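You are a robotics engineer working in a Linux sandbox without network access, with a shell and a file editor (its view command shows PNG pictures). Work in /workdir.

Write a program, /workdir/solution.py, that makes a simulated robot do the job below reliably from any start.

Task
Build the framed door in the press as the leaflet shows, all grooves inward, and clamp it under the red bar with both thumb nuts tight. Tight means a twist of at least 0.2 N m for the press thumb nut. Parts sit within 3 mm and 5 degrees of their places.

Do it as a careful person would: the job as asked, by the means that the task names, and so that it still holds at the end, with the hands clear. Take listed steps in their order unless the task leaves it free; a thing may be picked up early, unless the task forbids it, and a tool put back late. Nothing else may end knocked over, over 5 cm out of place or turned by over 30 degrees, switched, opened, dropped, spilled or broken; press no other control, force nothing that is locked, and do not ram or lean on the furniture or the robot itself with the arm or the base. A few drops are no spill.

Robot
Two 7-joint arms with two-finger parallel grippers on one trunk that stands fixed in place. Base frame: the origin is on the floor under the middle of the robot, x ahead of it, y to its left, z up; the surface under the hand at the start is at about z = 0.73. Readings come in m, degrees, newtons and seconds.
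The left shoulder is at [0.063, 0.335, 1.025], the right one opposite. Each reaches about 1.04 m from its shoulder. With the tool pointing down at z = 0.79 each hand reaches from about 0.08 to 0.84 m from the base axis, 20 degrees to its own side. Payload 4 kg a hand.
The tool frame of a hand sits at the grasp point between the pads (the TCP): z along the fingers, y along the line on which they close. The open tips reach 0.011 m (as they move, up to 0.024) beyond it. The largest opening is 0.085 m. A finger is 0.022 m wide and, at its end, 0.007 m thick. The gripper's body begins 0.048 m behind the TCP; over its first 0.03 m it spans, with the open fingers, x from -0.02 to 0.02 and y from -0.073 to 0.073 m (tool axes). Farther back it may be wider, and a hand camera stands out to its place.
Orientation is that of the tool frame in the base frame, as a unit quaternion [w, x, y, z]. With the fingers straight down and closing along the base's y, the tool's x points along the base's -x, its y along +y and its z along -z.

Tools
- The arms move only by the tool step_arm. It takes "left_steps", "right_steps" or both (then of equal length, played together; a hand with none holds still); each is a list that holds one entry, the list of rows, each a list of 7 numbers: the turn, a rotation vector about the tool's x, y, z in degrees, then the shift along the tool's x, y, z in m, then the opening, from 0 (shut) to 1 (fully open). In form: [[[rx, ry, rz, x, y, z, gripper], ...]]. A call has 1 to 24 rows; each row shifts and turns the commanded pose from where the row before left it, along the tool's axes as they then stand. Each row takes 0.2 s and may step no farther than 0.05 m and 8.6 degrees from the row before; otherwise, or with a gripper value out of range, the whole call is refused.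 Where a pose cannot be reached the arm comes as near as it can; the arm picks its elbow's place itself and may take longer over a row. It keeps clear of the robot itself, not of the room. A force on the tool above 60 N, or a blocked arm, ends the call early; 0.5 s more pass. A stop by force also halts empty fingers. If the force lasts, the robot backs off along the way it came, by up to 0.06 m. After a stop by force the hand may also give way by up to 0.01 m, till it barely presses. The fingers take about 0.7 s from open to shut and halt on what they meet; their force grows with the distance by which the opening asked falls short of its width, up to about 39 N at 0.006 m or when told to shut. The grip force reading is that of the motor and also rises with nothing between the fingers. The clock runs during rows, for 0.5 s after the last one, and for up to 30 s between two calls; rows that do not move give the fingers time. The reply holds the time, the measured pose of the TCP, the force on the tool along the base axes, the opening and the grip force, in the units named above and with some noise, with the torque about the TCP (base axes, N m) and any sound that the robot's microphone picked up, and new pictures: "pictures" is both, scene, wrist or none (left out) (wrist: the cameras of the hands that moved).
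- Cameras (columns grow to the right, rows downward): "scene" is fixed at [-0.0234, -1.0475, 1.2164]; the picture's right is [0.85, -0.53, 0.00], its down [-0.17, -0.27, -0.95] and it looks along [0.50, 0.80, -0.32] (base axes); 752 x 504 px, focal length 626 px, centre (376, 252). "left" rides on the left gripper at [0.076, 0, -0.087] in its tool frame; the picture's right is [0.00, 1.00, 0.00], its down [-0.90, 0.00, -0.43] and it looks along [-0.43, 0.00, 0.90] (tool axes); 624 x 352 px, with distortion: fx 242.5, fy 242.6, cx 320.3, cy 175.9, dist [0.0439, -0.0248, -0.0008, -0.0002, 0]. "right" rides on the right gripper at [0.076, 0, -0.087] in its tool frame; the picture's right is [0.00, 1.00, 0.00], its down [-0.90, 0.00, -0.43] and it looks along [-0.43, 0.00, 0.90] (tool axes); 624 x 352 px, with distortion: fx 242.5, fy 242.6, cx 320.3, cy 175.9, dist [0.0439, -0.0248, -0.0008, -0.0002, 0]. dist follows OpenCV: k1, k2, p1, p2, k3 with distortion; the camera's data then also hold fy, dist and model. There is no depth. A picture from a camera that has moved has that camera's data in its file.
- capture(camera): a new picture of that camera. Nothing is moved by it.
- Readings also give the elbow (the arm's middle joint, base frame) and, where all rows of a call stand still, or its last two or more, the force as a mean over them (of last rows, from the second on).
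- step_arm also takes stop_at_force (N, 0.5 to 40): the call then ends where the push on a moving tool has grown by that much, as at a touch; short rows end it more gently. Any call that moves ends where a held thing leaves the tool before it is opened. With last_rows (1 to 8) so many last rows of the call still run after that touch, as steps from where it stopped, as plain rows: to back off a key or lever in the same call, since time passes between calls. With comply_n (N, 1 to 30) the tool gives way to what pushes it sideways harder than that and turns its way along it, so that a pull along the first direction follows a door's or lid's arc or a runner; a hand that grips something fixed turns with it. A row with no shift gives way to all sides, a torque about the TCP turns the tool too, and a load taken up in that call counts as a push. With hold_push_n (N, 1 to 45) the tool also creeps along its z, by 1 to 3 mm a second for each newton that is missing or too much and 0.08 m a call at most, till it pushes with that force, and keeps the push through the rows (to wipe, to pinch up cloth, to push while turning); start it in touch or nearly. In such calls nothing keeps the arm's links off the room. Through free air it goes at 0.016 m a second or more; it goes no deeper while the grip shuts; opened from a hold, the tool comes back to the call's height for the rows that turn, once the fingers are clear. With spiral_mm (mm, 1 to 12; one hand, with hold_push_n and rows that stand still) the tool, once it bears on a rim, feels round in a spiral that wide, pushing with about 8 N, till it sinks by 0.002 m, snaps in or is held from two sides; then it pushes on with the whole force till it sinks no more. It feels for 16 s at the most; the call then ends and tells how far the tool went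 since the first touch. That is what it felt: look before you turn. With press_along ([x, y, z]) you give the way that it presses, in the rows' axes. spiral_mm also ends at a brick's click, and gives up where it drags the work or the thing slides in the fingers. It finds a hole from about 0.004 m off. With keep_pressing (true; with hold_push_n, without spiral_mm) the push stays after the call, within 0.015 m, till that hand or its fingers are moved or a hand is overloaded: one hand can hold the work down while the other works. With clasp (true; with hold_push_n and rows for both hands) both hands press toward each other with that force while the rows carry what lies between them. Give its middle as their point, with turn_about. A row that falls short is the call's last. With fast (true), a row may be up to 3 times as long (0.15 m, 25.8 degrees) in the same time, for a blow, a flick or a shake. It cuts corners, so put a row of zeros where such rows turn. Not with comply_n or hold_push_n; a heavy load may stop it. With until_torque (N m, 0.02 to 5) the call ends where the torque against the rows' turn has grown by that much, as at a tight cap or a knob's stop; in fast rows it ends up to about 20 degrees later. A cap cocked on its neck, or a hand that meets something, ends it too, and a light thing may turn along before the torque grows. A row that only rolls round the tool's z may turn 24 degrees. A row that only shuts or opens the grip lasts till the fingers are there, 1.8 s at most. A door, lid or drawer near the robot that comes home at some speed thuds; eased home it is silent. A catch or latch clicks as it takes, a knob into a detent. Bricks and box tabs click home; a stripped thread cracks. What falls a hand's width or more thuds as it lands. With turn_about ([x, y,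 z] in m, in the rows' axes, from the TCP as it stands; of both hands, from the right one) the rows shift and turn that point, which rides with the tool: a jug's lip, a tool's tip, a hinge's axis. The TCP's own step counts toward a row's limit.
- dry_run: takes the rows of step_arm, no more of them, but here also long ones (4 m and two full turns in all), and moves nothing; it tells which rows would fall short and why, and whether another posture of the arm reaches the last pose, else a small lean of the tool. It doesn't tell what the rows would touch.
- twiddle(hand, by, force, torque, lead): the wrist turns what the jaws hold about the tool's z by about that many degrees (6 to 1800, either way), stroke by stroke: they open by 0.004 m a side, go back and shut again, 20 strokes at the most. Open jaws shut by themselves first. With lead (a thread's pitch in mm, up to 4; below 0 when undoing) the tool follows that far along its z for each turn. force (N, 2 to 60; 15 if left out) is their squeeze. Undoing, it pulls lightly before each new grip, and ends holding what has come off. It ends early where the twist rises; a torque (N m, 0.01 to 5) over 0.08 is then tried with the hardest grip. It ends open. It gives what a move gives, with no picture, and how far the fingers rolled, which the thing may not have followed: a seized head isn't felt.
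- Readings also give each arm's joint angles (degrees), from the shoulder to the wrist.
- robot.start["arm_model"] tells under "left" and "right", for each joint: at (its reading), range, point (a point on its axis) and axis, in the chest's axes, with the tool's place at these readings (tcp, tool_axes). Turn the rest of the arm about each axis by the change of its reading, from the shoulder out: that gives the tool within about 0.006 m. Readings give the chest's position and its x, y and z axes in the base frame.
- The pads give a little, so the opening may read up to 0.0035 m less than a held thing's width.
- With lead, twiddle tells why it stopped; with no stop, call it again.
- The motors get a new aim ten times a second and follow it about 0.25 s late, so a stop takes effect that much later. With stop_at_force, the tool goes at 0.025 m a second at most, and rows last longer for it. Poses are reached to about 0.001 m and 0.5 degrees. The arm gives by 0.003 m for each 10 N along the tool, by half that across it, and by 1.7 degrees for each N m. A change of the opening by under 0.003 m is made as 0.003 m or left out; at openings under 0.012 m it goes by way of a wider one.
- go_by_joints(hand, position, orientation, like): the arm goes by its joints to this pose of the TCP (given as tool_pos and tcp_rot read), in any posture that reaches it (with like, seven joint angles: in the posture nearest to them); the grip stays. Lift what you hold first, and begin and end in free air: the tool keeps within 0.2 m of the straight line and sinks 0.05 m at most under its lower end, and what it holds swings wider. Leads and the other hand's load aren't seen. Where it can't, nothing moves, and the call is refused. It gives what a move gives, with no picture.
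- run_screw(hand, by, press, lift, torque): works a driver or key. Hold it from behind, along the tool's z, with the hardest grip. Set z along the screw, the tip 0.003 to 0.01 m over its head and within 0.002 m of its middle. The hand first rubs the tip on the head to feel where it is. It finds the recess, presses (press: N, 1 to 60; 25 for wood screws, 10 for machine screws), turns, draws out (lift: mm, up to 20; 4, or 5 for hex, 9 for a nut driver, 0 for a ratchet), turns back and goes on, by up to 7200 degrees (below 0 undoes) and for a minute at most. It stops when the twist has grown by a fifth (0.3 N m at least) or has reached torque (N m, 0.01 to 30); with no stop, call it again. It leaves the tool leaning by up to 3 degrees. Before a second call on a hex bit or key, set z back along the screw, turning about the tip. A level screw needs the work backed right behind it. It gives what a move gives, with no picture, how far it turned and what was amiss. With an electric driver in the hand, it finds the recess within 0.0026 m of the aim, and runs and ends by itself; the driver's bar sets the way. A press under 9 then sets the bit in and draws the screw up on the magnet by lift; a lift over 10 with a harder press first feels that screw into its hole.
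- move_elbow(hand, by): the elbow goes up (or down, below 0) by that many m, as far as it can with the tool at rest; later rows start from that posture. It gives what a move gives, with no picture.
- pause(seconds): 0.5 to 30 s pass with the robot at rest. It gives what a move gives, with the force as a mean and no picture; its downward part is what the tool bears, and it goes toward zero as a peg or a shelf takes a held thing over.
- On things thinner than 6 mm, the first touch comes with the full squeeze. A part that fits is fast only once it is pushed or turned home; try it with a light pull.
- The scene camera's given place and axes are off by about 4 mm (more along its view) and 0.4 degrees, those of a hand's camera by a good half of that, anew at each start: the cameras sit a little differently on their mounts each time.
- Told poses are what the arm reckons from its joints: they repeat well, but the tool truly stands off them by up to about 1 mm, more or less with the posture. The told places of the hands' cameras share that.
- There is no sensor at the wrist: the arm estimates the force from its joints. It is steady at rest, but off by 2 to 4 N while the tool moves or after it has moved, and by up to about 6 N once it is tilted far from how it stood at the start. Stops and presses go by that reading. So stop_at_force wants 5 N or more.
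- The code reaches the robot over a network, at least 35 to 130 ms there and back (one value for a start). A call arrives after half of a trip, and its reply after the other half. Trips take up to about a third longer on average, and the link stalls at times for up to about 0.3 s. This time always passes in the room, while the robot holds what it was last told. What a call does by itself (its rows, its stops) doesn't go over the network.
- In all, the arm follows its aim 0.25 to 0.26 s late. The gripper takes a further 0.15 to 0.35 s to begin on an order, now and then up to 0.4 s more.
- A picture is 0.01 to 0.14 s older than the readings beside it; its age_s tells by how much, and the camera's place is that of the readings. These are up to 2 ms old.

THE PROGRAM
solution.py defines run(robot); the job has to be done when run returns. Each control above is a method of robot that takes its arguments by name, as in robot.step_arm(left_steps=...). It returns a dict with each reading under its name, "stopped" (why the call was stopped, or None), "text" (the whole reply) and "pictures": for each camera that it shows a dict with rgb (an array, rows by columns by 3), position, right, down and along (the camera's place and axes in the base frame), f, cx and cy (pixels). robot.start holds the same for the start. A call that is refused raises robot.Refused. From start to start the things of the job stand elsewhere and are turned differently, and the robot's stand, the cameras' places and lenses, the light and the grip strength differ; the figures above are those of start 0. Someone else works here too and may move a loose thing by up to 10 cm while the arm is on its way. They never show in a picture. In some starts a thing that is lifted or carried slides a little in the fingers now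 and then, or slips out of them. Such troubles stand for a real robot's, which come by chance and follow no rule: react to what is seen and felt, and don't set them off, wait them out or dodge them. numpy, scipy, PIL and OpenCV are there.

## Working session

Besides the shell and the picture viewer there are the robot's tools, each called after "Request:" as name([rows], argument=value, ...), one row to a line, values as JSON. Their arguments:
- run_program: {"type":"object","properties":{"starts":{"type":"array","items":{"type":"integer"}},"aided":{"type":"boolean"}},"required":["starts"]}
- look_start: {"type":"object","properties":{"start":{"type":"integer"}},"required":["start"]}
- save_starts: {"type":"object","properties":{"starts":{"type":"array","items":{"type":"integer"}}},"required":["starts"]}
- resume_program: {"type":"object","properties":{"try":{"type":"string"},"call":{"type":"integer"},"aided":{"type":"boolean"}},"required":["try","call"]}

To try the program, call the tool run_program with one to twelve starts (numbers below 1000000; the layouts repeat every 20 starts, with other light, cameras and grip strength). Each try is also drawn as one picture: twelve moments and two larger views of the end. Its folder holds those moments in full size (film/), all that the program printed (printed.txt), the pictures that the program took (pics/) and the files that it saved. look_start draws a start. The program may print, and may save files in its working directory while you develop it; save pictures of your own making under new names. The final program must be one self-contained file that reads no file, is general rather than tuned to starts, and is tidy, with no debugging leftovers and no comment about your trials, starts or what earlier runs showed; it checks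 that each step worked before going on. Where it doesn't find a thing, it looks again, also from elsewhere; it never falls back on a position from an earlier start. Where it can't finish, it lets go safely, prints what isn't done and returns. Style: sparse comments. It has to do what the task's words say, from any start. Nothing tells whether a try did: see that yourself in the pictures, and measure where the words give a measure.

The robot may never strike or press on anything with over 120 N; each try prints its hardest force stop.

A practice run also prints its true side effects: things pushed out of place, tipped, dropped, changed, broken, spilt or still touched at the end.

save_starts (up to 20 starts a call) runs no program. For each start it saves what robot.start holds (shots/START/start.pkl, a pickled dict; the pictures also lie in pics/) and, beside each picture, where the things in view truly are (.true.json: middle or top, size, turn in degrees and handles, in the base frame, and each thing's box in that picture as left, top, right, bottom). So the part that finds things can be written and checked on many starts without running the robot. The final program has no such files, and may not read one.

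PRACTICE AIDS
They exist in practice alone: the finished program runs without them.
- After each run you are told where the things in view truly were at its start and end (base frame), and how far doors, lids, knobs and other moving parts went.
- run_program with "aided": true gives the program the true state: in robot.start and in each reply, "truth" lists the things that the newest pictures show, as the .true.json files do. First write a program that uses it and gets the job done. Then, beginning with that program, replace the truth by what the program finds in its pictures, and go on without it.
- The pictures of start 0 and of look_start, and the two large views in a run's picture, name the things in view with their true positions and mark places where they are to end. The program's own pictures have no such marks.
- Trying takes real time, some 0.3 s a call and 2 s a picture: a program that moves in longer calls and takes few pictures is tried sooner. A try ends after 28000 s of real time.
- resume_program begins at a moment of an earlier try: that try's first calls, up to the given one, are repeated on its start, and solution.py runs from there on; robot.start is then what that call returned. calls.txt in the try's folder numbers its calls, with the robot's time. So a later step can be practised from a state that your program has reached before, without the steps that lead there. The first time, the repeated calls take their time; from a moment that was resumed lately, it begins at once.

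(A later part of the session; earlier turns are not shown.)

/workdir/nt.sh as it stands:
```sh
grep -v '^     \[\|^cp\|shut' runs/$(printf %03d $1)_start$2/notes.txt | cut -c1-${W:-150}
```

```bash
cd /workdir && cp -r src src_bak5 && cat src/a_base.py src/b1_shapes.py; sed -n 1,27p src/b2_parts.py; sed -n 62,82p src/b2_parts.py; sed -n 98,130p src/b2_parts.py
```

```text
"""Builds the framed door in the press and clamps it under the red bar."""
import heapq
import itertools
import re

import cv2
import numpy as np
from scipy import ndimage
from scipy.sparse.csgraph import dijkstra
from scipy.spatial import cKDTree
from scipy.spatial.transform import Rotation

EX, EY, EZ = np.eye(3)
HANDS = ("left", "right")


class Trouble(Exception):
    """A step did not work."""


# ---------------------------------------------------------------- geometry

def frame(rot=np.eye(3), pos=(0, 0, 0)):
    pose = np.eye(4)
    pose[:3, :3], pose[:3, 3] = rot, pos
    return pose


def frames(rotations, positions):
    poses = np.tile(np.eye(4), (len(positions), 1, 1))
    poses[:, :3, :3], poses[:, :3, 3] = rotations.as_matrix(), positions
    return poses


def shift(x=0.0, y=0.0, z=0.0):
    return frame(pos=(x, y, z))


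def turn(axis, degrees):
    return frame(cv2.Rodrigues(np.radians(degrees) * np.asarray(axis, float))[0])


def level(x, y, z, yaw):
    return shift(x, y, z) @ turn(EZ, yaw)


def twist(d):
    """Pose from a shift (m) and a rotation vector (degrees)."""
    return frame(cv2.Rodrigues(np.radians(np.asarray(d[3:6], float)))[0], d[:3])


def untwist(pose):
    return np.r_[pose[:3, 3], np.degrees(Rotation.from_matrix(pose[:3, :3]).as_rotvec())]


def inv(pose):
    return frame(pose[:3, :3].T, -pose[:3, :3].T @ pose[:3, 3])


def place(pose, points):
    return np.asarray(points, float) @ pose[:3, :3].T + pose[:3, 3]


def moved(pose, by):
    return frame(pose[:3, :3], pose[:3, 3] + by)


def yaw_of(pose):
    return np.degrees(np.arctan2(pose[1, 0], pose[0, 0]))


def wrap(angle, period=360.0):
    return (angle + period / 2) % period - period / 2


def unit(v):
    return v / np.maximum(np.linalg.norm(v, axis=-1, keepdims=True), 1e-12)


def downward(pos, azimuth, lean=0.0):
    """Tool pose with the fingers down, the camera toward azimuth and the wrist leant toward the camera."""
    (ca, cl), (sa, sl) = np.cos(np.radians([azimuth, lean])), np.sin(np.radians([azimuth, lean]))
    return frame([[ca * cl, sa, -ca * sl], [sa * cl, -ca, -sa * sl], [-sl, 0, -cl]], pos)


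def blend(a, b, s):
    d = untwist(inv(a) @ b)
    return a @ twist(d * s)


def up_axis(pose):
    return int(np.argmax(np.abs(pose[2, :3])))


def upright(pose):
    return pose[2, 2] > 0.9


def aligned(pose, direction):
    """The pose, turned about its origin till the nearest of its axes lies along direction."""
    axis = pose[:3, np.argmax(np.abs(direction @ pose[:3, :3]))]
    turning = Rotation.align_vectors([direction], [axis * np.sign(axis @ direction)])[0]
    return frame(turning.as_matrix() @ pose[:3, :3], pose[:3, 3])


def tip_reach(gap):
    """How far the finger tips reach beyond the TCP."""
    return np.sqrt(0.057 ** 2 - (gap / 2 - 0.005) ** 2) - 0.0327


# ---------------------------------------------------------------- shapes

class Shape:
    """A thing's edge samples (point, tangent, two face normals, weight), solid boxes and spots of its colour."""

    def __init__(self, tone=None):
        self.tone = tone
        self.rows, self.boxes, self.rods, self.spots = [], [], [], []

    def edge(self, a, b, n1, n2, weight=1.0):
        a, b = np.array(a, float), np.array(b, float)
        length = round(float(np.linalg.norm(b - a)), 3)
        count = int(np.clip(length / 0.0015, 3, 16 + length / 0.012))
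        for s in np.linspace(0, 1, count + 2)[1:-1]:
            self.rows.append(np.r_[a + s * (b - a), unit(b - a), n1, n2, weight])

    def solid(self, lo, hi):
        self.boxes.append((np.array(lo, float), np.array(hi, float)))

    def prism(self, outline, axis, lo, hi, soft=None):
        """Convex outline (anticlockwise about axis) drawn out along axis; edges at z = soft count little."""
        def point(uv, w):
            return np.roll([uv[0], uv[1], w], (axis + 1) % 3)

        def add(a, b, n1, n2):
            on_ground = soft is not None and max(a[2], b[2]) < soft + 1e-6
            self.edge(a, b, n1, n2, 0.3 if on_ground else 1.0)

        outline = np.array(outline, float)
        sides = unit(np.roll(outline, -1, 0) - outline)
        normals = [point((s[1], -s[0]), 0) for s in sides]
        for i, uv in enumerate(outline):
            following = outline[(i + 1) % len(outline)]
            add(point(uv, lo), point(uv, hi), normals[i - 1], normals[i])
            for w, sign in ((lo, -1), (hi, 1)):
                add(point(uv, w), point(following, w), normals[i], point((0, 0), sign))
        self.solid(point(outline.min(0), lo), point(outline.max(0), hi))

    def block(self, lo, hi, soft=None):
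        self.prism([(lo[0], lo[1]), (hi[0], lo[1]), (hi[0], hi[1]), (lo[0], hi[1])], 2, lo[2], hi[2], soft)

    def chain(self, points, normal):
            self.edge(a, b, normal, normal)

    def opening(self, x0, x1, half, z, up=1):
        self.chain([(x0, -half, z), (x1, -half, z), (x1, half, z), (x0, half, z), (x0, -half, z)], EZ * up)

    def ring(self, x, y, z, radius, up=1, convex=False, count=24):
        for a in np.linspace(0, 2 * np.pi, count, endpoint=False):
            out = np.array([np.cos(a), np.sin(a), 0])
            self.rows.append(np.r_[(x, y, z) + radius * out, np.cross(EZ, out), EZ * up,
                                   out if convex else EZ * up, 1.0])

    def rod(self, x, y, z0, z1, radius):
        self.rods.append((np.linspace((x, y, z0), (x, y, z1), min(int((z1 - z0) / 0.0012), 14))[1:-1], radius))
        self.solid((x - radius * 0.7, y - radius * 0.7, z0), (x + radius * 0.7, y + radius * 0.7, z1))

    def done(self):
        self.rows, self.spots = np.array(self.rows), np.array(self.spots, float)
        self.lo = np.min([b[0] for b in self.boxes], 0)
        self.hi = np.max([b[1] for b in self.boxes], 0)
        return self

    def flat_points(self, eye, focal):
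        """Points of the broad face that eye sees, at least 3 pixels in from its edges."""
        if self.rods:
            return np.zeros((0, 3))
        distance = np.linalg.norm(eye)
        pixel = distance / focal / np.maximum(np.sqrt(1 - (eye / distance) ** 2), 0.1)
        half = self.hi - 0.002 - 3 * pixel
        if min(half[0], half[2]) < 0 or abs(eye[1]) < 0.3 * distance:
            return np.zeros((0, 3))
        return np.array(list(itertools.product(np.linspace(-1, 1, 5) * half[0], [np.sign(eye[1]) * self.hi[1]], np.linspace(-1, 1, 16) * half[2])))

    def samples(self, eye):
        """All edge samples; rods add their outlines as seen from eye."""
        rows = [self.rows]
        for axis, radius in self.rods:
            toward = unit((eye - axis[0]) * (1, 1, 0))
            for side in (-1, 1):
                rim = axis + side * radius * np.cross(EZ, toward)
                rows.append(np.c_[rim, np.tile(np.r_[EZ, toward, toward, 1.0], (len(rim), 1))])
        return np.vstack(rows)


# Sizes in m. Each part's x runs along its length, y through its thickness.
BASE_H, GUIDE_H = 0.018, 0.0254
POST_U, POST_H, STUD_H = 0.178, 0.190, 0.228
STILE_H, RAIL_H, TENON_H, PANEL_H, BAR_H, NUT_H = 0.045, 0.1, 0.038, 0.114, 0.022, 0.018
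MORTISE_U, RAIL_U, PANEL_SUNK = 0.127, 0.1275, 0.008
HOLDER_H, STAND_H, SLOT_FLOOR = 0.018, 0.024, 0.006


def press_shape():
    s = Shape("blue")
    s.block((-0.1997, -0.0497, -BASE_H), (0.1997, 0.0497, 0), soft=-BASE_H)
    h = GUIDE_H
    for a in (-1, 1):
        for b in (-1, 1):
            outline = [(b * y, z) for y, z in ((0.0093, 0), (0.0321, 0), (0.0321, h), (0.0121, h), (0.0093, h - 0.003))]
            s.prism(outline[::b], 0, *sorted((a * 0.065, a * 0.135)), soft=0)
            s.spots += [(a * u, b * 0.022, h) for u in (0.072, 0.086, 0.114, 0.128)]
        outline = [(z, a * x) for x, z in ((0.1502, 0), (0.1653, 0), (0.1653, h), (0.1533, h), (0.1502, h - 0.003))]
        s.prism(outline[::-a], 1, -0.02, 0.02, soft=0)
        s.rod(a * POST_U, 0, 0.03, POST_H, 0.008)
        s.rod(a * POST_U, 0, POST_H, STUD_H - 0.004, 0.004)
        s.ring(a * POST_U, 0, POST_H, 0.008, convex=True)
    return s.done()


def box_shape(tone, length, width, height, counts):
        foot, top = [e * (half - (0, 0, rise)) for e in ends], [e * (half - (cut, cut, 0)) for e in ends]
        slope, before = (unit(faces[j] * rise + EZ * up * cut) for j in (i, i - 1))
        s.edge(*foot, faces[i], slope)
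        s.edge(*top, slope, EZ * up)
        s.edge(foot[0], top[0], slope, before, 0.3)
        if up > 0:
            s.edge(foot[0], foot[0] * (1, 1, -1), faces[i], faces[i - 1])
    s.solid(-half + (0, 0, rise), half - (0, 0, rise))
    s.solid(-half + (cut, cut, 0), half - (cut, cut, 0))
    s.spots = list(itertools.product((-0.007, 0, 0.007), [0], (-0.003, 0.007, 0.015)))
    return s.done()


def bar_shape():
    s = box_shape("red", 0.3955, 0.0296, BAR_H, (9, 2, 1))
    for a, up in itertools.product((-1, 1), (-1, 1)):
        s.ring(a * POST_U, 0, up * BAR_H / 2, 0.0049, up)
    return s.done()


def nut_shape():
def holder_shape():
    """The block that the tenons stand in, with its two wide pockets on the +y side."""
    s = box_shape("wood", 0.2, 0.09, HOLDER_H, (6, 3, 1))
    for a in (-1, 1):
        x0, x1, y0, y1, z = a * 0.045 - 0.0235, a * 0.045 + 0.0235, 0.0135, 0.0335, HOLDER_H / 2
        s.chain([(x0, y0, z), (x1, y0, z), (x1, y1, z), (x0, y1, z), (x0, y0, z)], EZ)
    return s.done()


def leaflet_shape():
    """The leaning board; its foot runs along x and it leans toward +y."""
    s = Shape("white")
    top = np.array([0, 0.09, 0.29])
    left, right = EX * -0.21, EX * 0.21
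    s.chain([left, right, right + top, left + top, left], unit(np.cross(EX, top)))
    for k in np.arange(12) / 12:
        s.solid(left + top * k, right + top * (k + 1 / 12) + EY * 0.004)
    s.spots = [left * a + top * k for a in np.linspace(-0.95, 0.95, 10) for k in (0.02, 0.33)]
    return s.done()


LOWER_STILE, UPPER_STILE = stile_shape(1), stile_shape(-1)
PRESS, RAIL, TENON, BAR, NUT = press_shape(), rail_shape(), tenon_shape(), bar_shape(), nut_shape()
PANEL = box_shape("wood", 0.224, 0.006, PANEL_H, (9, 1, 4)).done()
STAND = box_shape("wood", 0.15, 0.07, STAND_H, (6, 2, 1)).done()
HOLDER, LEAFLET = holder_shape(), leaflet_shape()
```

```bash
cd /workdir && grep -n "\b\(say\|note\|trace\|looked\|surveyed\|checkpoint\|mm\)(\|LOG" src/*.py | cut -c1-110; python -m pyflakes --version; python -m pycodestyle --version; python -m vulture --version
```

```text
src/f_arm.py:164:            trace(self, start, sunk, home)
src/f_arm.py:196:        say('twiddle', self.reply.get("fingers rolled"), self.stopped, mm([self.tool[2, 3] - 
src/g_bench.py:121:            say('   way', arm.name, stance.round(2), short) if short or not way else 0
src/g_bench.py:156:            say('   unwind', arm.name, np.round(before), np.round(arm.joints), arm.stopped)
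src/g_bench.py:278:        say('   stray', name, thing and (thing.pose[:3, 3].round(3), thing.pose[2, :3].roun
src/g_bench.py:311:            surveyed(self, views, self.missing())
src/j_hands.py:49:            say('   wide', mm(start), round(fit.share, 2), round(other.share, 2), round(near
src/j_hands.py:114:        note("hover", self, [arm.view], fit, pose=pose)
src/j_hands.py:127:        note("shut", self)
src/j_hands.py:143:        note("measure", self, sighting.views, fit, held=self.part())
src/j_hands.py:163:        note("lower", self, goal=pose)
src/j_hands.py:175:            note("sweep", self, goal=self.goal)
src/j_hands.py:183:            note("rock", self, goal=self.goal)
src/j_hands.py:194:            note("feel", self, goal=self.goal)
src/j_hands.py:212:            note("seat", self, goal=self.goal)
src/k_job.py:39:    say('== drag', thing.name, arm.name, way.round(3), stance_of(tool).round(2))
src/k_job.py:44:    say('   ', arm.force.round(), arm.stopped, mm(arm.tool[:3, 3] - tool[:3, 3]))
src/k_job.py:46:    say('   ', arm.force.round())
src/k_job.py:48:    say('   ', arm.force.round(), arm.stopped, mm(arm.tool[:3, 3] - tool[:3, 3]))
src/k_job.py:73:            say('== aside', step.label, move.arm.name, hand.stance_for(move.start).round(2), h
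src/k_job.py:94:    looked("checked", bench, arm, thing, sighting.views, fit, goal)
src/k_job.py:117:    say('pressed', arm.name, firm, mm([high, left]))
src/k_job.py:190:        say('==', step.label, arm.name, hand.stance_for(goal)[3:].round())
src/k_job.py:234:            say('TROUBLE', len(LOG) - 1, trouble)
src/k_job.py:245:            checkpoint(STEPS.index(step), bench)
python3.13: No module named pyflakes
python3.13: No module named pycodestyle
python3.13: No module named vulture
```

```bash
cd /workdir && grep -H "slipped" runs/0[12][0-9]_*/printed.txt | grep -v "023_\|022_" | cut -c6-90; for s in 66 72 74 76; do echo "-- $s"; W=140 bash nt.sh 24 $s | grep -B2 -A9 "slipped" | grep -v "wide\|unwind"; done
```

```text
020_start41/printed.txt:the bar slipped out of the fingers
020_start44/printed.txt:the tenon slipped out of the fingers
021_start51/printed.txt:the rail slipped out of the fingers
021_start51/printed.txt:the rail slipped out of the fingers
024_start66/printed.txt:the nut slipped out of the fingers
024_start70/printed.txt:the nut slipped out of the fingers
024_start72/printed.txt:the lower stile slipped out of the fingers
024_start72/printed.txt:the rail slipped out of the fingers
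024_start74/printed.txt:the rail slipped out of the fingers
024_start74/printed.txt:the bar slipped out of the fingers
024_start76/printed.txt:the tenon slipped out of the fingers
-- 66
== right nut right [-90.   0.]
348 hover nut r d[-0.4 -1.0 0.1 0 0 0] 89/89
TROUBLE 354 the nut slipped out of the fingers
   stray nut (array([ 0.499, -0.553,  0.737]), array([-0.01, -0.08, -1.  ]), np.float64(0.81), np.int64(544), np.float32(0.98))
382 survey missing []
== aside right nut right [   0.49   -0.56    0.75 -125.15   43.  ] [ 4.3e-01 -7.0e-02  7.5e-01 -9.0e+01 -4.7e+01] [1. 0. 0.] 3.64
385 hover nut r d[-0.1 0.2 -0.2 0 0 0] 91/128
   way left [ 3.00e-01 -1.20e-01  9.80e-01  1.95e+02  2.60e+01] row 10, 11, 12 (row 10: the arm would meet the other arm; short by 0.078 m a
   way left [ 3.00e-01 -1.20e-01  9.80e-01  1.95e+02  2.60e+01] row 10, 11, 12 (row 10: the arm would meet the other arm; short by 0.078 m a
   way left [ 3.1e-01 -1.5e-01  9.8e-01  2.1e+02  2.6e+01] row 8, 9 (row 8: the arm would meet the other arm; short by 0.13 m and 9.0 degree
   way left [ 3.1e-01 -1.5e-01  9.8e-01  2.1e+02  2.6e+01] row 8, 9 (row 8: the arm would meet the other arm; short by 0.13 m and 9.0 degree
   way left [  0.3   -0.17   0.98 170.    26.  ] row 7, 8 (row 7: the arm would meet the other arm; short by 0.096 m and 10.0 degrees; no cl
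-- 72
== lower stile right [90.  3.]
36 hover lower stile r d[0.4 -0.3 0 0 0 -0.1] 185/185
TROUBLE 42 the lower stile slipped out of the fingers
   stray lower stile (array([ 0.28 , -0.035,  0.741]), array([-0.  ,  1.  , -0.01]), np.float64(0.89), np.int64(1044), np.float32(1.0))
71 survey missing []
== aside lower stile left [ 2.8000e-01 -4.0000e-02  7.5000e-01  2.8363e+02  3.9000e+01] [ 6.0e-01 -1.7e-01  8.9e-01  3.6e+02 -5.1e+01] [1. 0
74 hover lower stile l d[-5.0 0.8 0.2 0 0 0] 88/89
85 measure lower stile l 36/36 292/303 v[3.2 -0.1 -2.9 0 -0.4 0]
87 lower lower stile l off[0.6 -1.0 -0.6 0 0 0.1] gap44.8 F[-1.0 0 -1.0] row 8 
   stray lower stile (array([ 0.614, -0.169,  0.88 ]), array([ 1., -0.,  0.]), np.float64(0.89), np.int64(1102), np.float32(1.0))
--
== left rail right [-90.  11.]
298 hover rail r d[1.0 0.2 -0.2 0 0 -0.3] 208/209
TROUBLE 304 the rail slipped out of the fingers
   stray rail (array([0.254, 0.085, 0.753]), array([ 1.  , -0.01,  0.01]), np.float64(0.86), np.int64(730), np.float32(1.0))
332 survey missing []
== aside left rail left [2.6000e-01 9.0000e-02 7.7000e-01 3.9509e+02 4.3000e+01] [ 3.1e-01  1.8e-01  7.9e-01  4.5e+02 -4.7e+01] [0. 0. 1.] 0
338 hover rail l d[0.6 0.5 -0.9 0 0 0] 138/162
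346 measure rail l 76/76 0/0 v[-0.1 -0.2 -0.5 0 0 0]
348 lower rail l off[-0.6 0.5 0.8 0.1 0.3 0.1] gap18.0 F[2.0 -3.0 -2.0] row 8 
   way left [ 4.00e-01 -2.00e-02  1.08e+00  2.70e+02  0.00e+00] row 2 (row 2: joint 1 at its end (1 is at the shoulder); short by 0.061 m an
   way left [ 4.00e-01 -2.00e-02  1.08e+00  2.70e+02  0.00e+00] row 2 (row 2: joint 1 at its end (1 is at the shoulder); short by 0.061 m an
-- 74
== right rail left [450.  15.]
131 hover rail l d[-0.1 -0.2 0.3 0 0 -0.4] 207/209
TROUBLE 137 the rail slipped out of the fingers
   stray rail (array([0.392, 0.439, 0.739]), array([-0.01,  1.  , -0.01]), np.float64(0.86), np.int64(834), np.float32(1.0))
165 survey missing []
== aside right rail left [  0.38   0.44   0.75 371.12  35.  ] [ 3.20e-01  7.00e-02  7.70e-01  2.25e+02 -5.50e+01] [0. 0. 1.] 2.14
171 hover rail l d[0.4 -0.5 -0.8 0 -0.3 0] 170/174
182 measure rail l 133/142 171/174 v[0.5 -0.1 -0.7 -0.1 -0.1 -0.4]
184 lower rail l off[-0.2 0 0.3 0.1 -0.2 0.3] gap45.2 F[1.0 2.0 1.0] row 8 
--
== red bar right [-90.   3.]
414 hover bar r d[-0.5 0 0 0 0 0] 79/81
TROUBLE 420 the bar slipped out of the fingers
   stray bar (array([ 0.388, -0.069,  0.74 ]), array([ 0.  , -0.01,  1.  ]), np.float64(0.98), np.int64(1914), np.float32(1.0))
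449 survey missing []
== red bar right [-90.   3.]
455 hover bar r d[0.9 0.5 0 0 0 0] 76/77
465 measure bar r 34/34 234/237 v[0.9 0.1 -0.6 0.1 0.1 -0.1]
468 lower bar r off[0.1 0 29.9 -0.2 0 -0.2] gap29.9 F[-1.0 0 -2.0] 
470 measure bar r 34/34 234/237 v[0.1 0 0.1 0.1 0 0]
471 lower bar r off[-0.3 0.9 0.3 -0.3 0 -0.2] gap29.9 F[-2.0 1.0 4.0] 
-- 76
== upper left tenon left [270.   3.]
276 hover tenon l d[-2.7 0.3 0.1 0 0 -3.6] 90/103
TROUBLE 282 the tenon slipped out of the fingers
   stray tenon (array([0.503, 0.481, 0.736]), array([ 0.08,  0.99, -0.14]), np.float64(0.76), np.int64(453), np.float32(0.87))
310 survey missing []
== aside upper left tenon right [  0.49   0.46   0.76  61.2  -45.37] [ 6.1e-01 -2.0e-02  7.7e-01 -9.0e+01  5.3e+01] [ 0.  0. -1.] 2.43
314 hover tenon r d[1.5 -0.1 -0.6 0.1 -0.6 0.1] 74/115
325 measure tenon r 61/80 93/146 v[0.9 0.5 2.4 0 -7.8 0.1]
327 lower tenon r off[-0.2 0.6 -0.5 -0.3 -0.3 0.2] gap22.4 F[-1.0 -3.0 8.0] 
   stray tenon (array([0.613, 0.002, 0.75 ]), array([-0.  ,  0.01, -1.  ]), np.float64(0.81), np.int64(838), np.float32(0.99))
```

```bash
cd /workdir && ls && wc -l src/*.py && cat build.py
```

```text
before.txt
build.py
dev.py
dev0.py
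e1.py
e2.py
ed.py
ex.py
fake.py
lg.py
mapd.py
nt.sh
o1.txt
o2.txt
p.out
par.sh
pics
press.pkl
runs
sheet.py
shots
sol_024.py
solution.py
src
src_bak1
src_bak2
src_bak3
src_bak4
src_bak5
start0
sv.py
t1.py
t10.py
t11.py
t12.py
t13.py
t14.py
t15.py
t16.py
t17.py
t18.py
t19.py
t2.py
t20.py
t21.py
t22.py
t23.py
t24.py
t25.py
t26.py
t27.py
t28.py
t29.py
t3.py
t30.py
t31.py
t32.py
t33.py
t34.py
t35.py
t36.py
t37.py
t38.py
t39.py
t4.py
t5.py
t6.py
t7.py
t8.py
t9.py
tj.py
tr.py
ts.py
tt.py
v
x1.py
x2.py
x3.py
x4.py
x5.py
x6.py
xlog.py
   109 src/a_base.py
    86 src/b1_shapes.py
   124 src/b2_parts.py
   173 src/c_view.py
   168 src/d_search.py
    98 src/d_stray.py
   168 src/e_space.py
   198 src/f_arm.py
   323 src/g_bench.py
   208 src/h_plan.py
    28 src/i_steps.py
   258 src/j_hands.py
   257 src/k_job.py
  2198 total
import glob,sys
src=''.join(open(f).read() for f in sorted(glob.glob('/workdir/src/*.py')))
for extra in sys.argv[1:]: src+='\n\n'+open(extra).read()
open('/workdir/solution.py','w').write(src.rstrip()+'\n')
```

```bash
cd /workdir && cat src/a_base.py src/b1_shapes.py src/b2_parts.py
```

```text
"""Builds the framed door in the press and clamps it under the red bar."""
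import heapq
import itertools
import re

import cv2
import numpy as np
from scipy import ndimage
from scipy.sparse.csgraph import dijkstra
from scipy.spatial import cKDTree
from scipy.spatial.transform import Rotation

EX, EY, EZ = np.eye(3)
HANDS = ("left", "right")


class Trouble(Exception):
    """A step did not work."""


# ---------------------------------------------------------------- geometry

def frame(rot=np.eye(3), pos=(0, 0, 0)):
    pose = np.eye(4)
    pose[:3, :3], pose[:3, 3] = rot, pos
    return pose


def frames(rotations, positions):
    poses = np.tile(np.eye(4), (len(positions), 1, 1))
    poses[:, :3, :3], poses[:, :3, 3] = rotations.as_matrix(), positions
    return poses


def shift(x=0.0, y=0.0, z=0.0):
    return frame(pos=(x, y, z))


def turn(axis, degrees):
    return frame(cv2.Rodrigues(np.radians(degrees) * np.asarray(axis, float))[0])


def level(x, y, z, yaw):
    return shift(x, y, z) @ turn(EZ, yaw)


def twist(d):
    """Pose from a shift (m) and a rotation vector (degrees)."""
    return frame(cv2.Rodrigues(np.radians(np.asarray(d[3:6], float)))[0], d[:3])


def untwist(pose):
    return np.r_[pose[:3, 3], np.degrees(Rotation.from_matrix(pose[:3, :3]).as_rotvec())]


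def inv(pose):
    return frame(pose[:3, :3].T, -pose[:3, :3].T @ pose[:3, 3])


def place(pose, points):
    return np.asarray(points, float) @ pose[:3, :3].T + pose[:3, 3]


def moved(pose, by):
    return frame(pose[:3, :3], pose[:3, 3] + by)


def yaw_of(pose):
    return np.degrees(np.arctan2(pose[1, 0], pose[0, 0]))


def wrap(angle, period=360.0):
    return (angle + period / 2) % period - period / 2


def unit(v):
    return v / np.maximum(np.linalg.norm(v, axis=-1, keepdims=True), 1e-12)


def downward(pos, azimuth, lean=0.0):
    """Tool pose with the fingers down, the camera toward azimuth and the wrist leant toward the camera."""
    (ca, cl), (sa, sl) = np.cos(np.radians([azimuth, lean])), np.sin(np.radians([azimuth, lean]))
    return frame([[ca * cl, sa, -ca * sl], [sa * cl, -ca, -sa * sl], [-sl, 0, -cl]], pos)


def blend(a, b, s):
    d = untwist(inv(a) @ b)
    return a @ twist(d * s)


def up_axis(pose):
    return int(np.argmax(np.abs(pose[2, :3])))


def upright(pose):
    return pose[2, 2] > 0.9


def aligned(pose, direction):
    """The pose, turned about its origin till the nearest of its axes lies along direction."""
    axis = pose[:3, np.argmax(np.abs(direction @ pose[:3, :3]))]
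    turning = Rotation.align_vectors([direction], [axis * np.sign(axis @ direction)])[0]
    return frame(turning.as_matrix() @ pose[:3, :3], pose[:3, 3])


def tip_reach(gap):
    """How far the finger tips reach beyond the TCP."""
    return np.sqrt(0.057 ** 2 - (gap / 2 - 0.005) ** 2) - 0.0327


# ---------------------------------------------------------------- shapes

class Shape:
    """A thing's edge samples (point, tangent, two face normals, weight), solid boxes and spots of its colour."""

    def __init__(self, tone=None):
        self.tone = tone
        self.rows, self.boxes, self.rods, self.spots = [], [], [], []

    def edge(self, a, b, n1, n2, weight=1.0):
        a, b = np.array(a, float), np.array(b, float)
        length = round(float(np.linalg.norm(b - a)), 3)
        count = int(np.clip(length / 0.0015, 3, 16 + length / 0.012))
        for s in np.linspace(0, 1, count + 2)[1:-1]:
            self.rows.append(np.r_[a + s * (b - a), unit(b - a), n1, n2, weight])

    def solid(self, lo, hi):
        self.boxes.append((np.array(lo, float), np.array(hi, float)))

    def prism(self, outline, axis, lo, hi, soft=None):
        """Convex outline (anticlockwise about axis) drawn out along axis; edges at z = soft count little."""
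        def point(uv, w):
            return np.roll([uv[0], uv[1], w], (axis + 1) % 3)

        def add(a, b, n1, n2):
            on_ground = soft is not None and max(a[2], b[2]) < soft + 1e-6
            self.edge(a, b, n1, n2, 0.3 if on_ground else 1.0)

        outline = np.array(outline, float)
        sides = unit(np.roll(outline, -1, 0) - outline)
        normals = [point((s[1], -s[0]), 0) for s in sides]
        for i, uv in enumerate(outline):
            following = outline[(i + 1) % len(outline)]
            add(point(uv, lo), point(uv, hi), normals[i - 1], normals[i])
            for w, sign in ((lo, -1), (hi, 1)):
                add(point(uv, w), point(following, w), normals[i], point((0, 0), sign))
        self.solid(point(outline.min(0), lo), point(outline.max(0), hi))

    def block(self, lo, hi, soft=None):
        self.prism([(lo[0], lo[1]), (hi[0], lo[1]), (hi[0], hi[1]), (lo[0], hi[1])], 2, lo[2], hi[2], soft)

    def chain(self, points, normal):
            self.edge(a, b, normal, normal)

    def opening(self, x0, x1, half, z, up=1):
        self.chain([(x0, -half, z), (x1, -half, z), (x1, half, z), (x0, half, z), (x0, -half, z)], EZ * up)

    def ring(self, x, y, z, radius, up=1, convex=False, count=24):
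        for a in np.linspace(0, 2 * np.pi, count, endpoint=False):
            out = np.array([np.cos(a), np.sin(a), 0])
            self.rows.append(np.r_[(x, y, z) + radius * out, np.cross(EZ, out), EZ * up,
                                   out if convex else EZ * up, 1.0])

    def rod(self, x, y, z0, z1, radius):
        self.rods.append((np.linspace((x, y, z0), (x, y, z1), min(int((z1 - z0) / 0.0012), 14))[1:-1], radius))
        self.solid((x - radius * 0.7, y - radius * 0.7, z0), (x + radius * 0.7, y + radius * 0.7, z1))

    def done(self):
        self.rows, self.spots = np.array(self.rows), np.array(self.spots, float)
        self.lo = np.min([b[0] for b in self.boxes], 0)
        self.hi = np.max([b[1] for b in self.boxes], 0)
        return self

    def flat_points(self, eye, focal):
        """Points of the broad face that eye sees, at least 3 pixels in from its edges."""
        if self.rods:
            return np.zeros((0, 3))
        distance = np.linalg.norm(eye)
        pixel = distance / focal / np.maximum(np.sqrt(1 - (eye / distance) ** 2), 0.1)
        half = self.hi - 0.002 - 3 * pixel
        if min(half[0], half[2]) < 0 or abs(eye[1]) < 0.3 * distance:
            return np.zeros((0, 3))
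        return np.array(list(itertools.product(np.linspace(-1, 1, 5) * half[0], [np.sign(eye[1]) * self.hi[1]], np.linspace(-1, 1, 16) * half[2])))

    def samples(self, eye):
        """All edge samples; rods add their outlines as seen from eye."""
        rows = [self.rows]
        for axis, radius in self.rods:
            toward = unit((eye - axis[0]) * (1, 1, 0))
            for side in (-1, 1):
                rim = axis + side * radius * np.cross(EZ, toward)
                rows.append(np.c_[rim, np.tile(np.r_[EZ, toward, toward, 1.0], (len(rim), 1))])
        return np.vstack(rows)


# Sizes in m. Each part's x runs along its length, y through its thickness.
BASE_H, GUIDE_H = 0.018, 0.0254
POST_U, POST_H, STUD_H = 0.178, 0.190, 0.228
STILE_H, RAIL_H, TENON_H, PANEL_H, BAR_H, NUT_H = 0.045, 0.1, 0.038, 0.114, 0.022, 0.018
MORTISE_U, RAIL_U, PANEL_SUNK = 0.127, 0.1275, 0.008
HOLDER_H, STAND_H, SLOT_FLOOR = 0.018, 0.024, 0.006


def press_shape():
    s = Shape("blue")
    s.block((-0.1997, -0.0497, -BASE_H), (0.1997, 0.0497, 0), soft=-BASE_H)
    h = GUIDE_H
    for a in (-1, 1):
        for b in (-1, 1):
            outline = [(b * y, z) for y, z in ((0.0093, 0), (0.0321, 0), (0.0321, h), (0.0121, h), (0.0093, h - 0.003))]
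            s.prism(outline[::b], 0, *sorted((a * 0.065, a * 0.135)), soft=0)
            s.spots += [(a * u, b * 0.022, h) for u in (0.072, 0.086, 0.114, 0.128)]
        outline = [(z, a * x) for x, z in ((0.1502, 0), (0.1653, 0), (0.1653, h), (0.1533, h), (0.1502, h - 0.003))]
        s.prism(outline[::-a], 1, -0.02, 0.02, soft=0)
        s.rod(a * POST_U, 0, 0.03, POST_H, 0.008)
        s.rod(a * POST_U, 0, POST_H, STUD_H - 0.004, 0.004)
        s.ring(a * POST_U, 0, POST_H, 0.008, convex=True)
    return s.done()


def box_shape(tone, length, width, height, counts):
    s = Shape(tone)
    half = np.array([length, width, height]) / 2
    s.block(-half, half, soft=-half[2])
    s.spots = list(itertools.product(*(np.linspace(-h, h, 2 * n + 1)[1::2] for h, n in zip(half, counts))))
    return s


def stile_shape(up):
    s = box_shape("wood", 0.3, 0.018, STILE_H, (12, 1, 2))
    for x0, x1, half in ((0.1159, 0.1381, 0.00415), (-0.1381, -0.1159, 0.00415), (-0.1129, 0.1129, 0.0033)):
        s.opening(x0, x1, half, up * STILE_H / 2, up)
    return s.done()


def rail_shape():
    """The groove is on the +x side."""
    s = box_shape("wood", 0.045, 0.018, RAIL_H, (3, 1, 4))
    x, g = 0.0225, 0.0034
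    s.rows = [r for r in s.rows if r[0] < x - 1e-6 or abs(r[1]) > g]
    for up in (-1, 1):
        z = up * RAIL_H / 2
        s.opening(-0.0106, 0.0116, 0.00415, z, up)
        s.chain([(x, -g, z), (x - 0.008, -g, z), (x - 0.008, g, z), (x, g, z)], EZ * up)
        s.edge((x, up * g, -RAIL_H / 2), (x, up * g, RAIL_H / 2), EX, EX)
    return s.done()


def tenon_shape():
    s = Shape("dark wood")
    half, cut, rise = np.array([0.011, 0.004, TENON_H / 2]), 0.0014, 0.0024
    corners = [np.array(c) for c in ((1, -1, 1), (1, 1, 1), (-1, 1, 1), (-1, -1, 1))]
    faces = [EX, EY, -EX, -EY]
    for i, up in itertools.product(range(4), (-1, 1)):
        ends = [corners[j % 4] * (1, 1, up) for j in (i, i + 1)]
        foot, top = [e * (half - (0, 0, rise)) for e in ends], [e * (half - (cut, cut, 0)) for e in ends]
        slope, before = (unit(faces[j] * rise + EZ * up * cut) for j in (i, i - 1))
        s.edge(*foot, faces[i], slope)
        s.edge(*top, slope, EZ * up)
        s.edge(foot[0], top[0], slope, before, 0.3)
        if up > 0:
            s.edge(foot[0], foot[0] * (1, 1, -1), faces[i], faces[i - 1])
    s.solid(-half + (0, 0, rise), half - (0, 0, rise))
    s.solid(-half + (cut, cut, 0), half - (cut, cut, 0))
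    s.spots = list(itertools.product((-0.007, 0, 0.007), [0], (-0.003, 0.007, 0.015)))
    return s.done()


def bar_shape():
    s = box_shape("red", 0.3955, 0.0296, BAR_H, (9, 2, 1))
    for a, up in itertools.product((-1, 1), (-1, 1)):
        s.ring(a * POST_U, 0, up * BAR_H / 2, 0.0049, up)
    return s.done()


def nut_shape():
    """A knurled head on a narrow collar."""
    s, top, neck = Shape("brass"), NUT_H / 2, NUT_H / 2 - 0.0113
    for z0, z1, radius in ((neck, top, 0.0129), (-top, neck, 0.0075)):
        s.rod(0, 0, z0, z1, radius)
        s.ring(0, 0, z0, radius, -1, convex=True, count=36)
    s.ring(0, 0, top, 0.0129, convex=True, count=36)
    for up, (x, y) in ((1, (0.0122, 0.0055)), (-1, (0.0055, 0.0122))):
        s.ring(0, 0, up * top, 0.0043, up)
        s.solid((-x, -y, neck), (x, y, top))
    s.spots = [(0.0085 * np.cos(a), 0.0085 * np.sin(a), 0.004) for a in np.arange(8) * np.pi / 4]
    done = s.done()
    done.lo, done.hi = -np.array([0.013, 0.013, top]), np.array([0.013, 0.013, top])
    return done


def holder_shape():
    """The block that the tenons stand in, with its two wide pockets on the +y side."""
    s = box_shape("wood", 0.2, 0.09, HOLDER_H, (6, 3, 1))
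    for a in (-1, 1):
        x0, x1, y0, y1, z = a * 0.045 - 0.0235, a * 0.045 + 0.0235, 0.0135, 0.0335, HOLDER_H / 2
        s.chain([(x0, y0, z), (x1, y0, z), (x1, y1, z), (x0, y1, z), (x0, y0, z)], EZ)
    return s.done()


def leaflet_shape():
    """The leaning board; its foot runs along x and it leans toward +y."""
    s = Shape("white")
    top = np.array([0, 0.09, 0.29])
    left, right = EX * -0.21, EX * 0.21
    s.chain([left, right, right + top, left + top, left], unit(np.cross(EX, top)))
    for k in np.arange(12) / 12:
        s.solid(left + top * k, right + top * (k + 1 / 12) + EY * 0.004)
    s.spots = [left * a + top * k for a in np.linspace(-0.95, 0.95, 10) for k in (0.02, 0.33)]
    return s.done()


LOWER_STILE, UPPER_STILE = stile_shape(1), stile_shape(-1)
PRESS, RAIL, TENON, BAR, NUT = press_shape(), rail_shape(), tenon_shape(), bar_shape(), nut_shape()
PANEL = box_shape("wood", 0.224, 0.006, PANEL_H, (9, 1, 4)).done()
STAND = box_shape("wood", 0.15, 0.07, STAND_H, (6, 2, 1)).done()
HOLDER, LEAFLET = holder_shape(), leaflet_shape()
```

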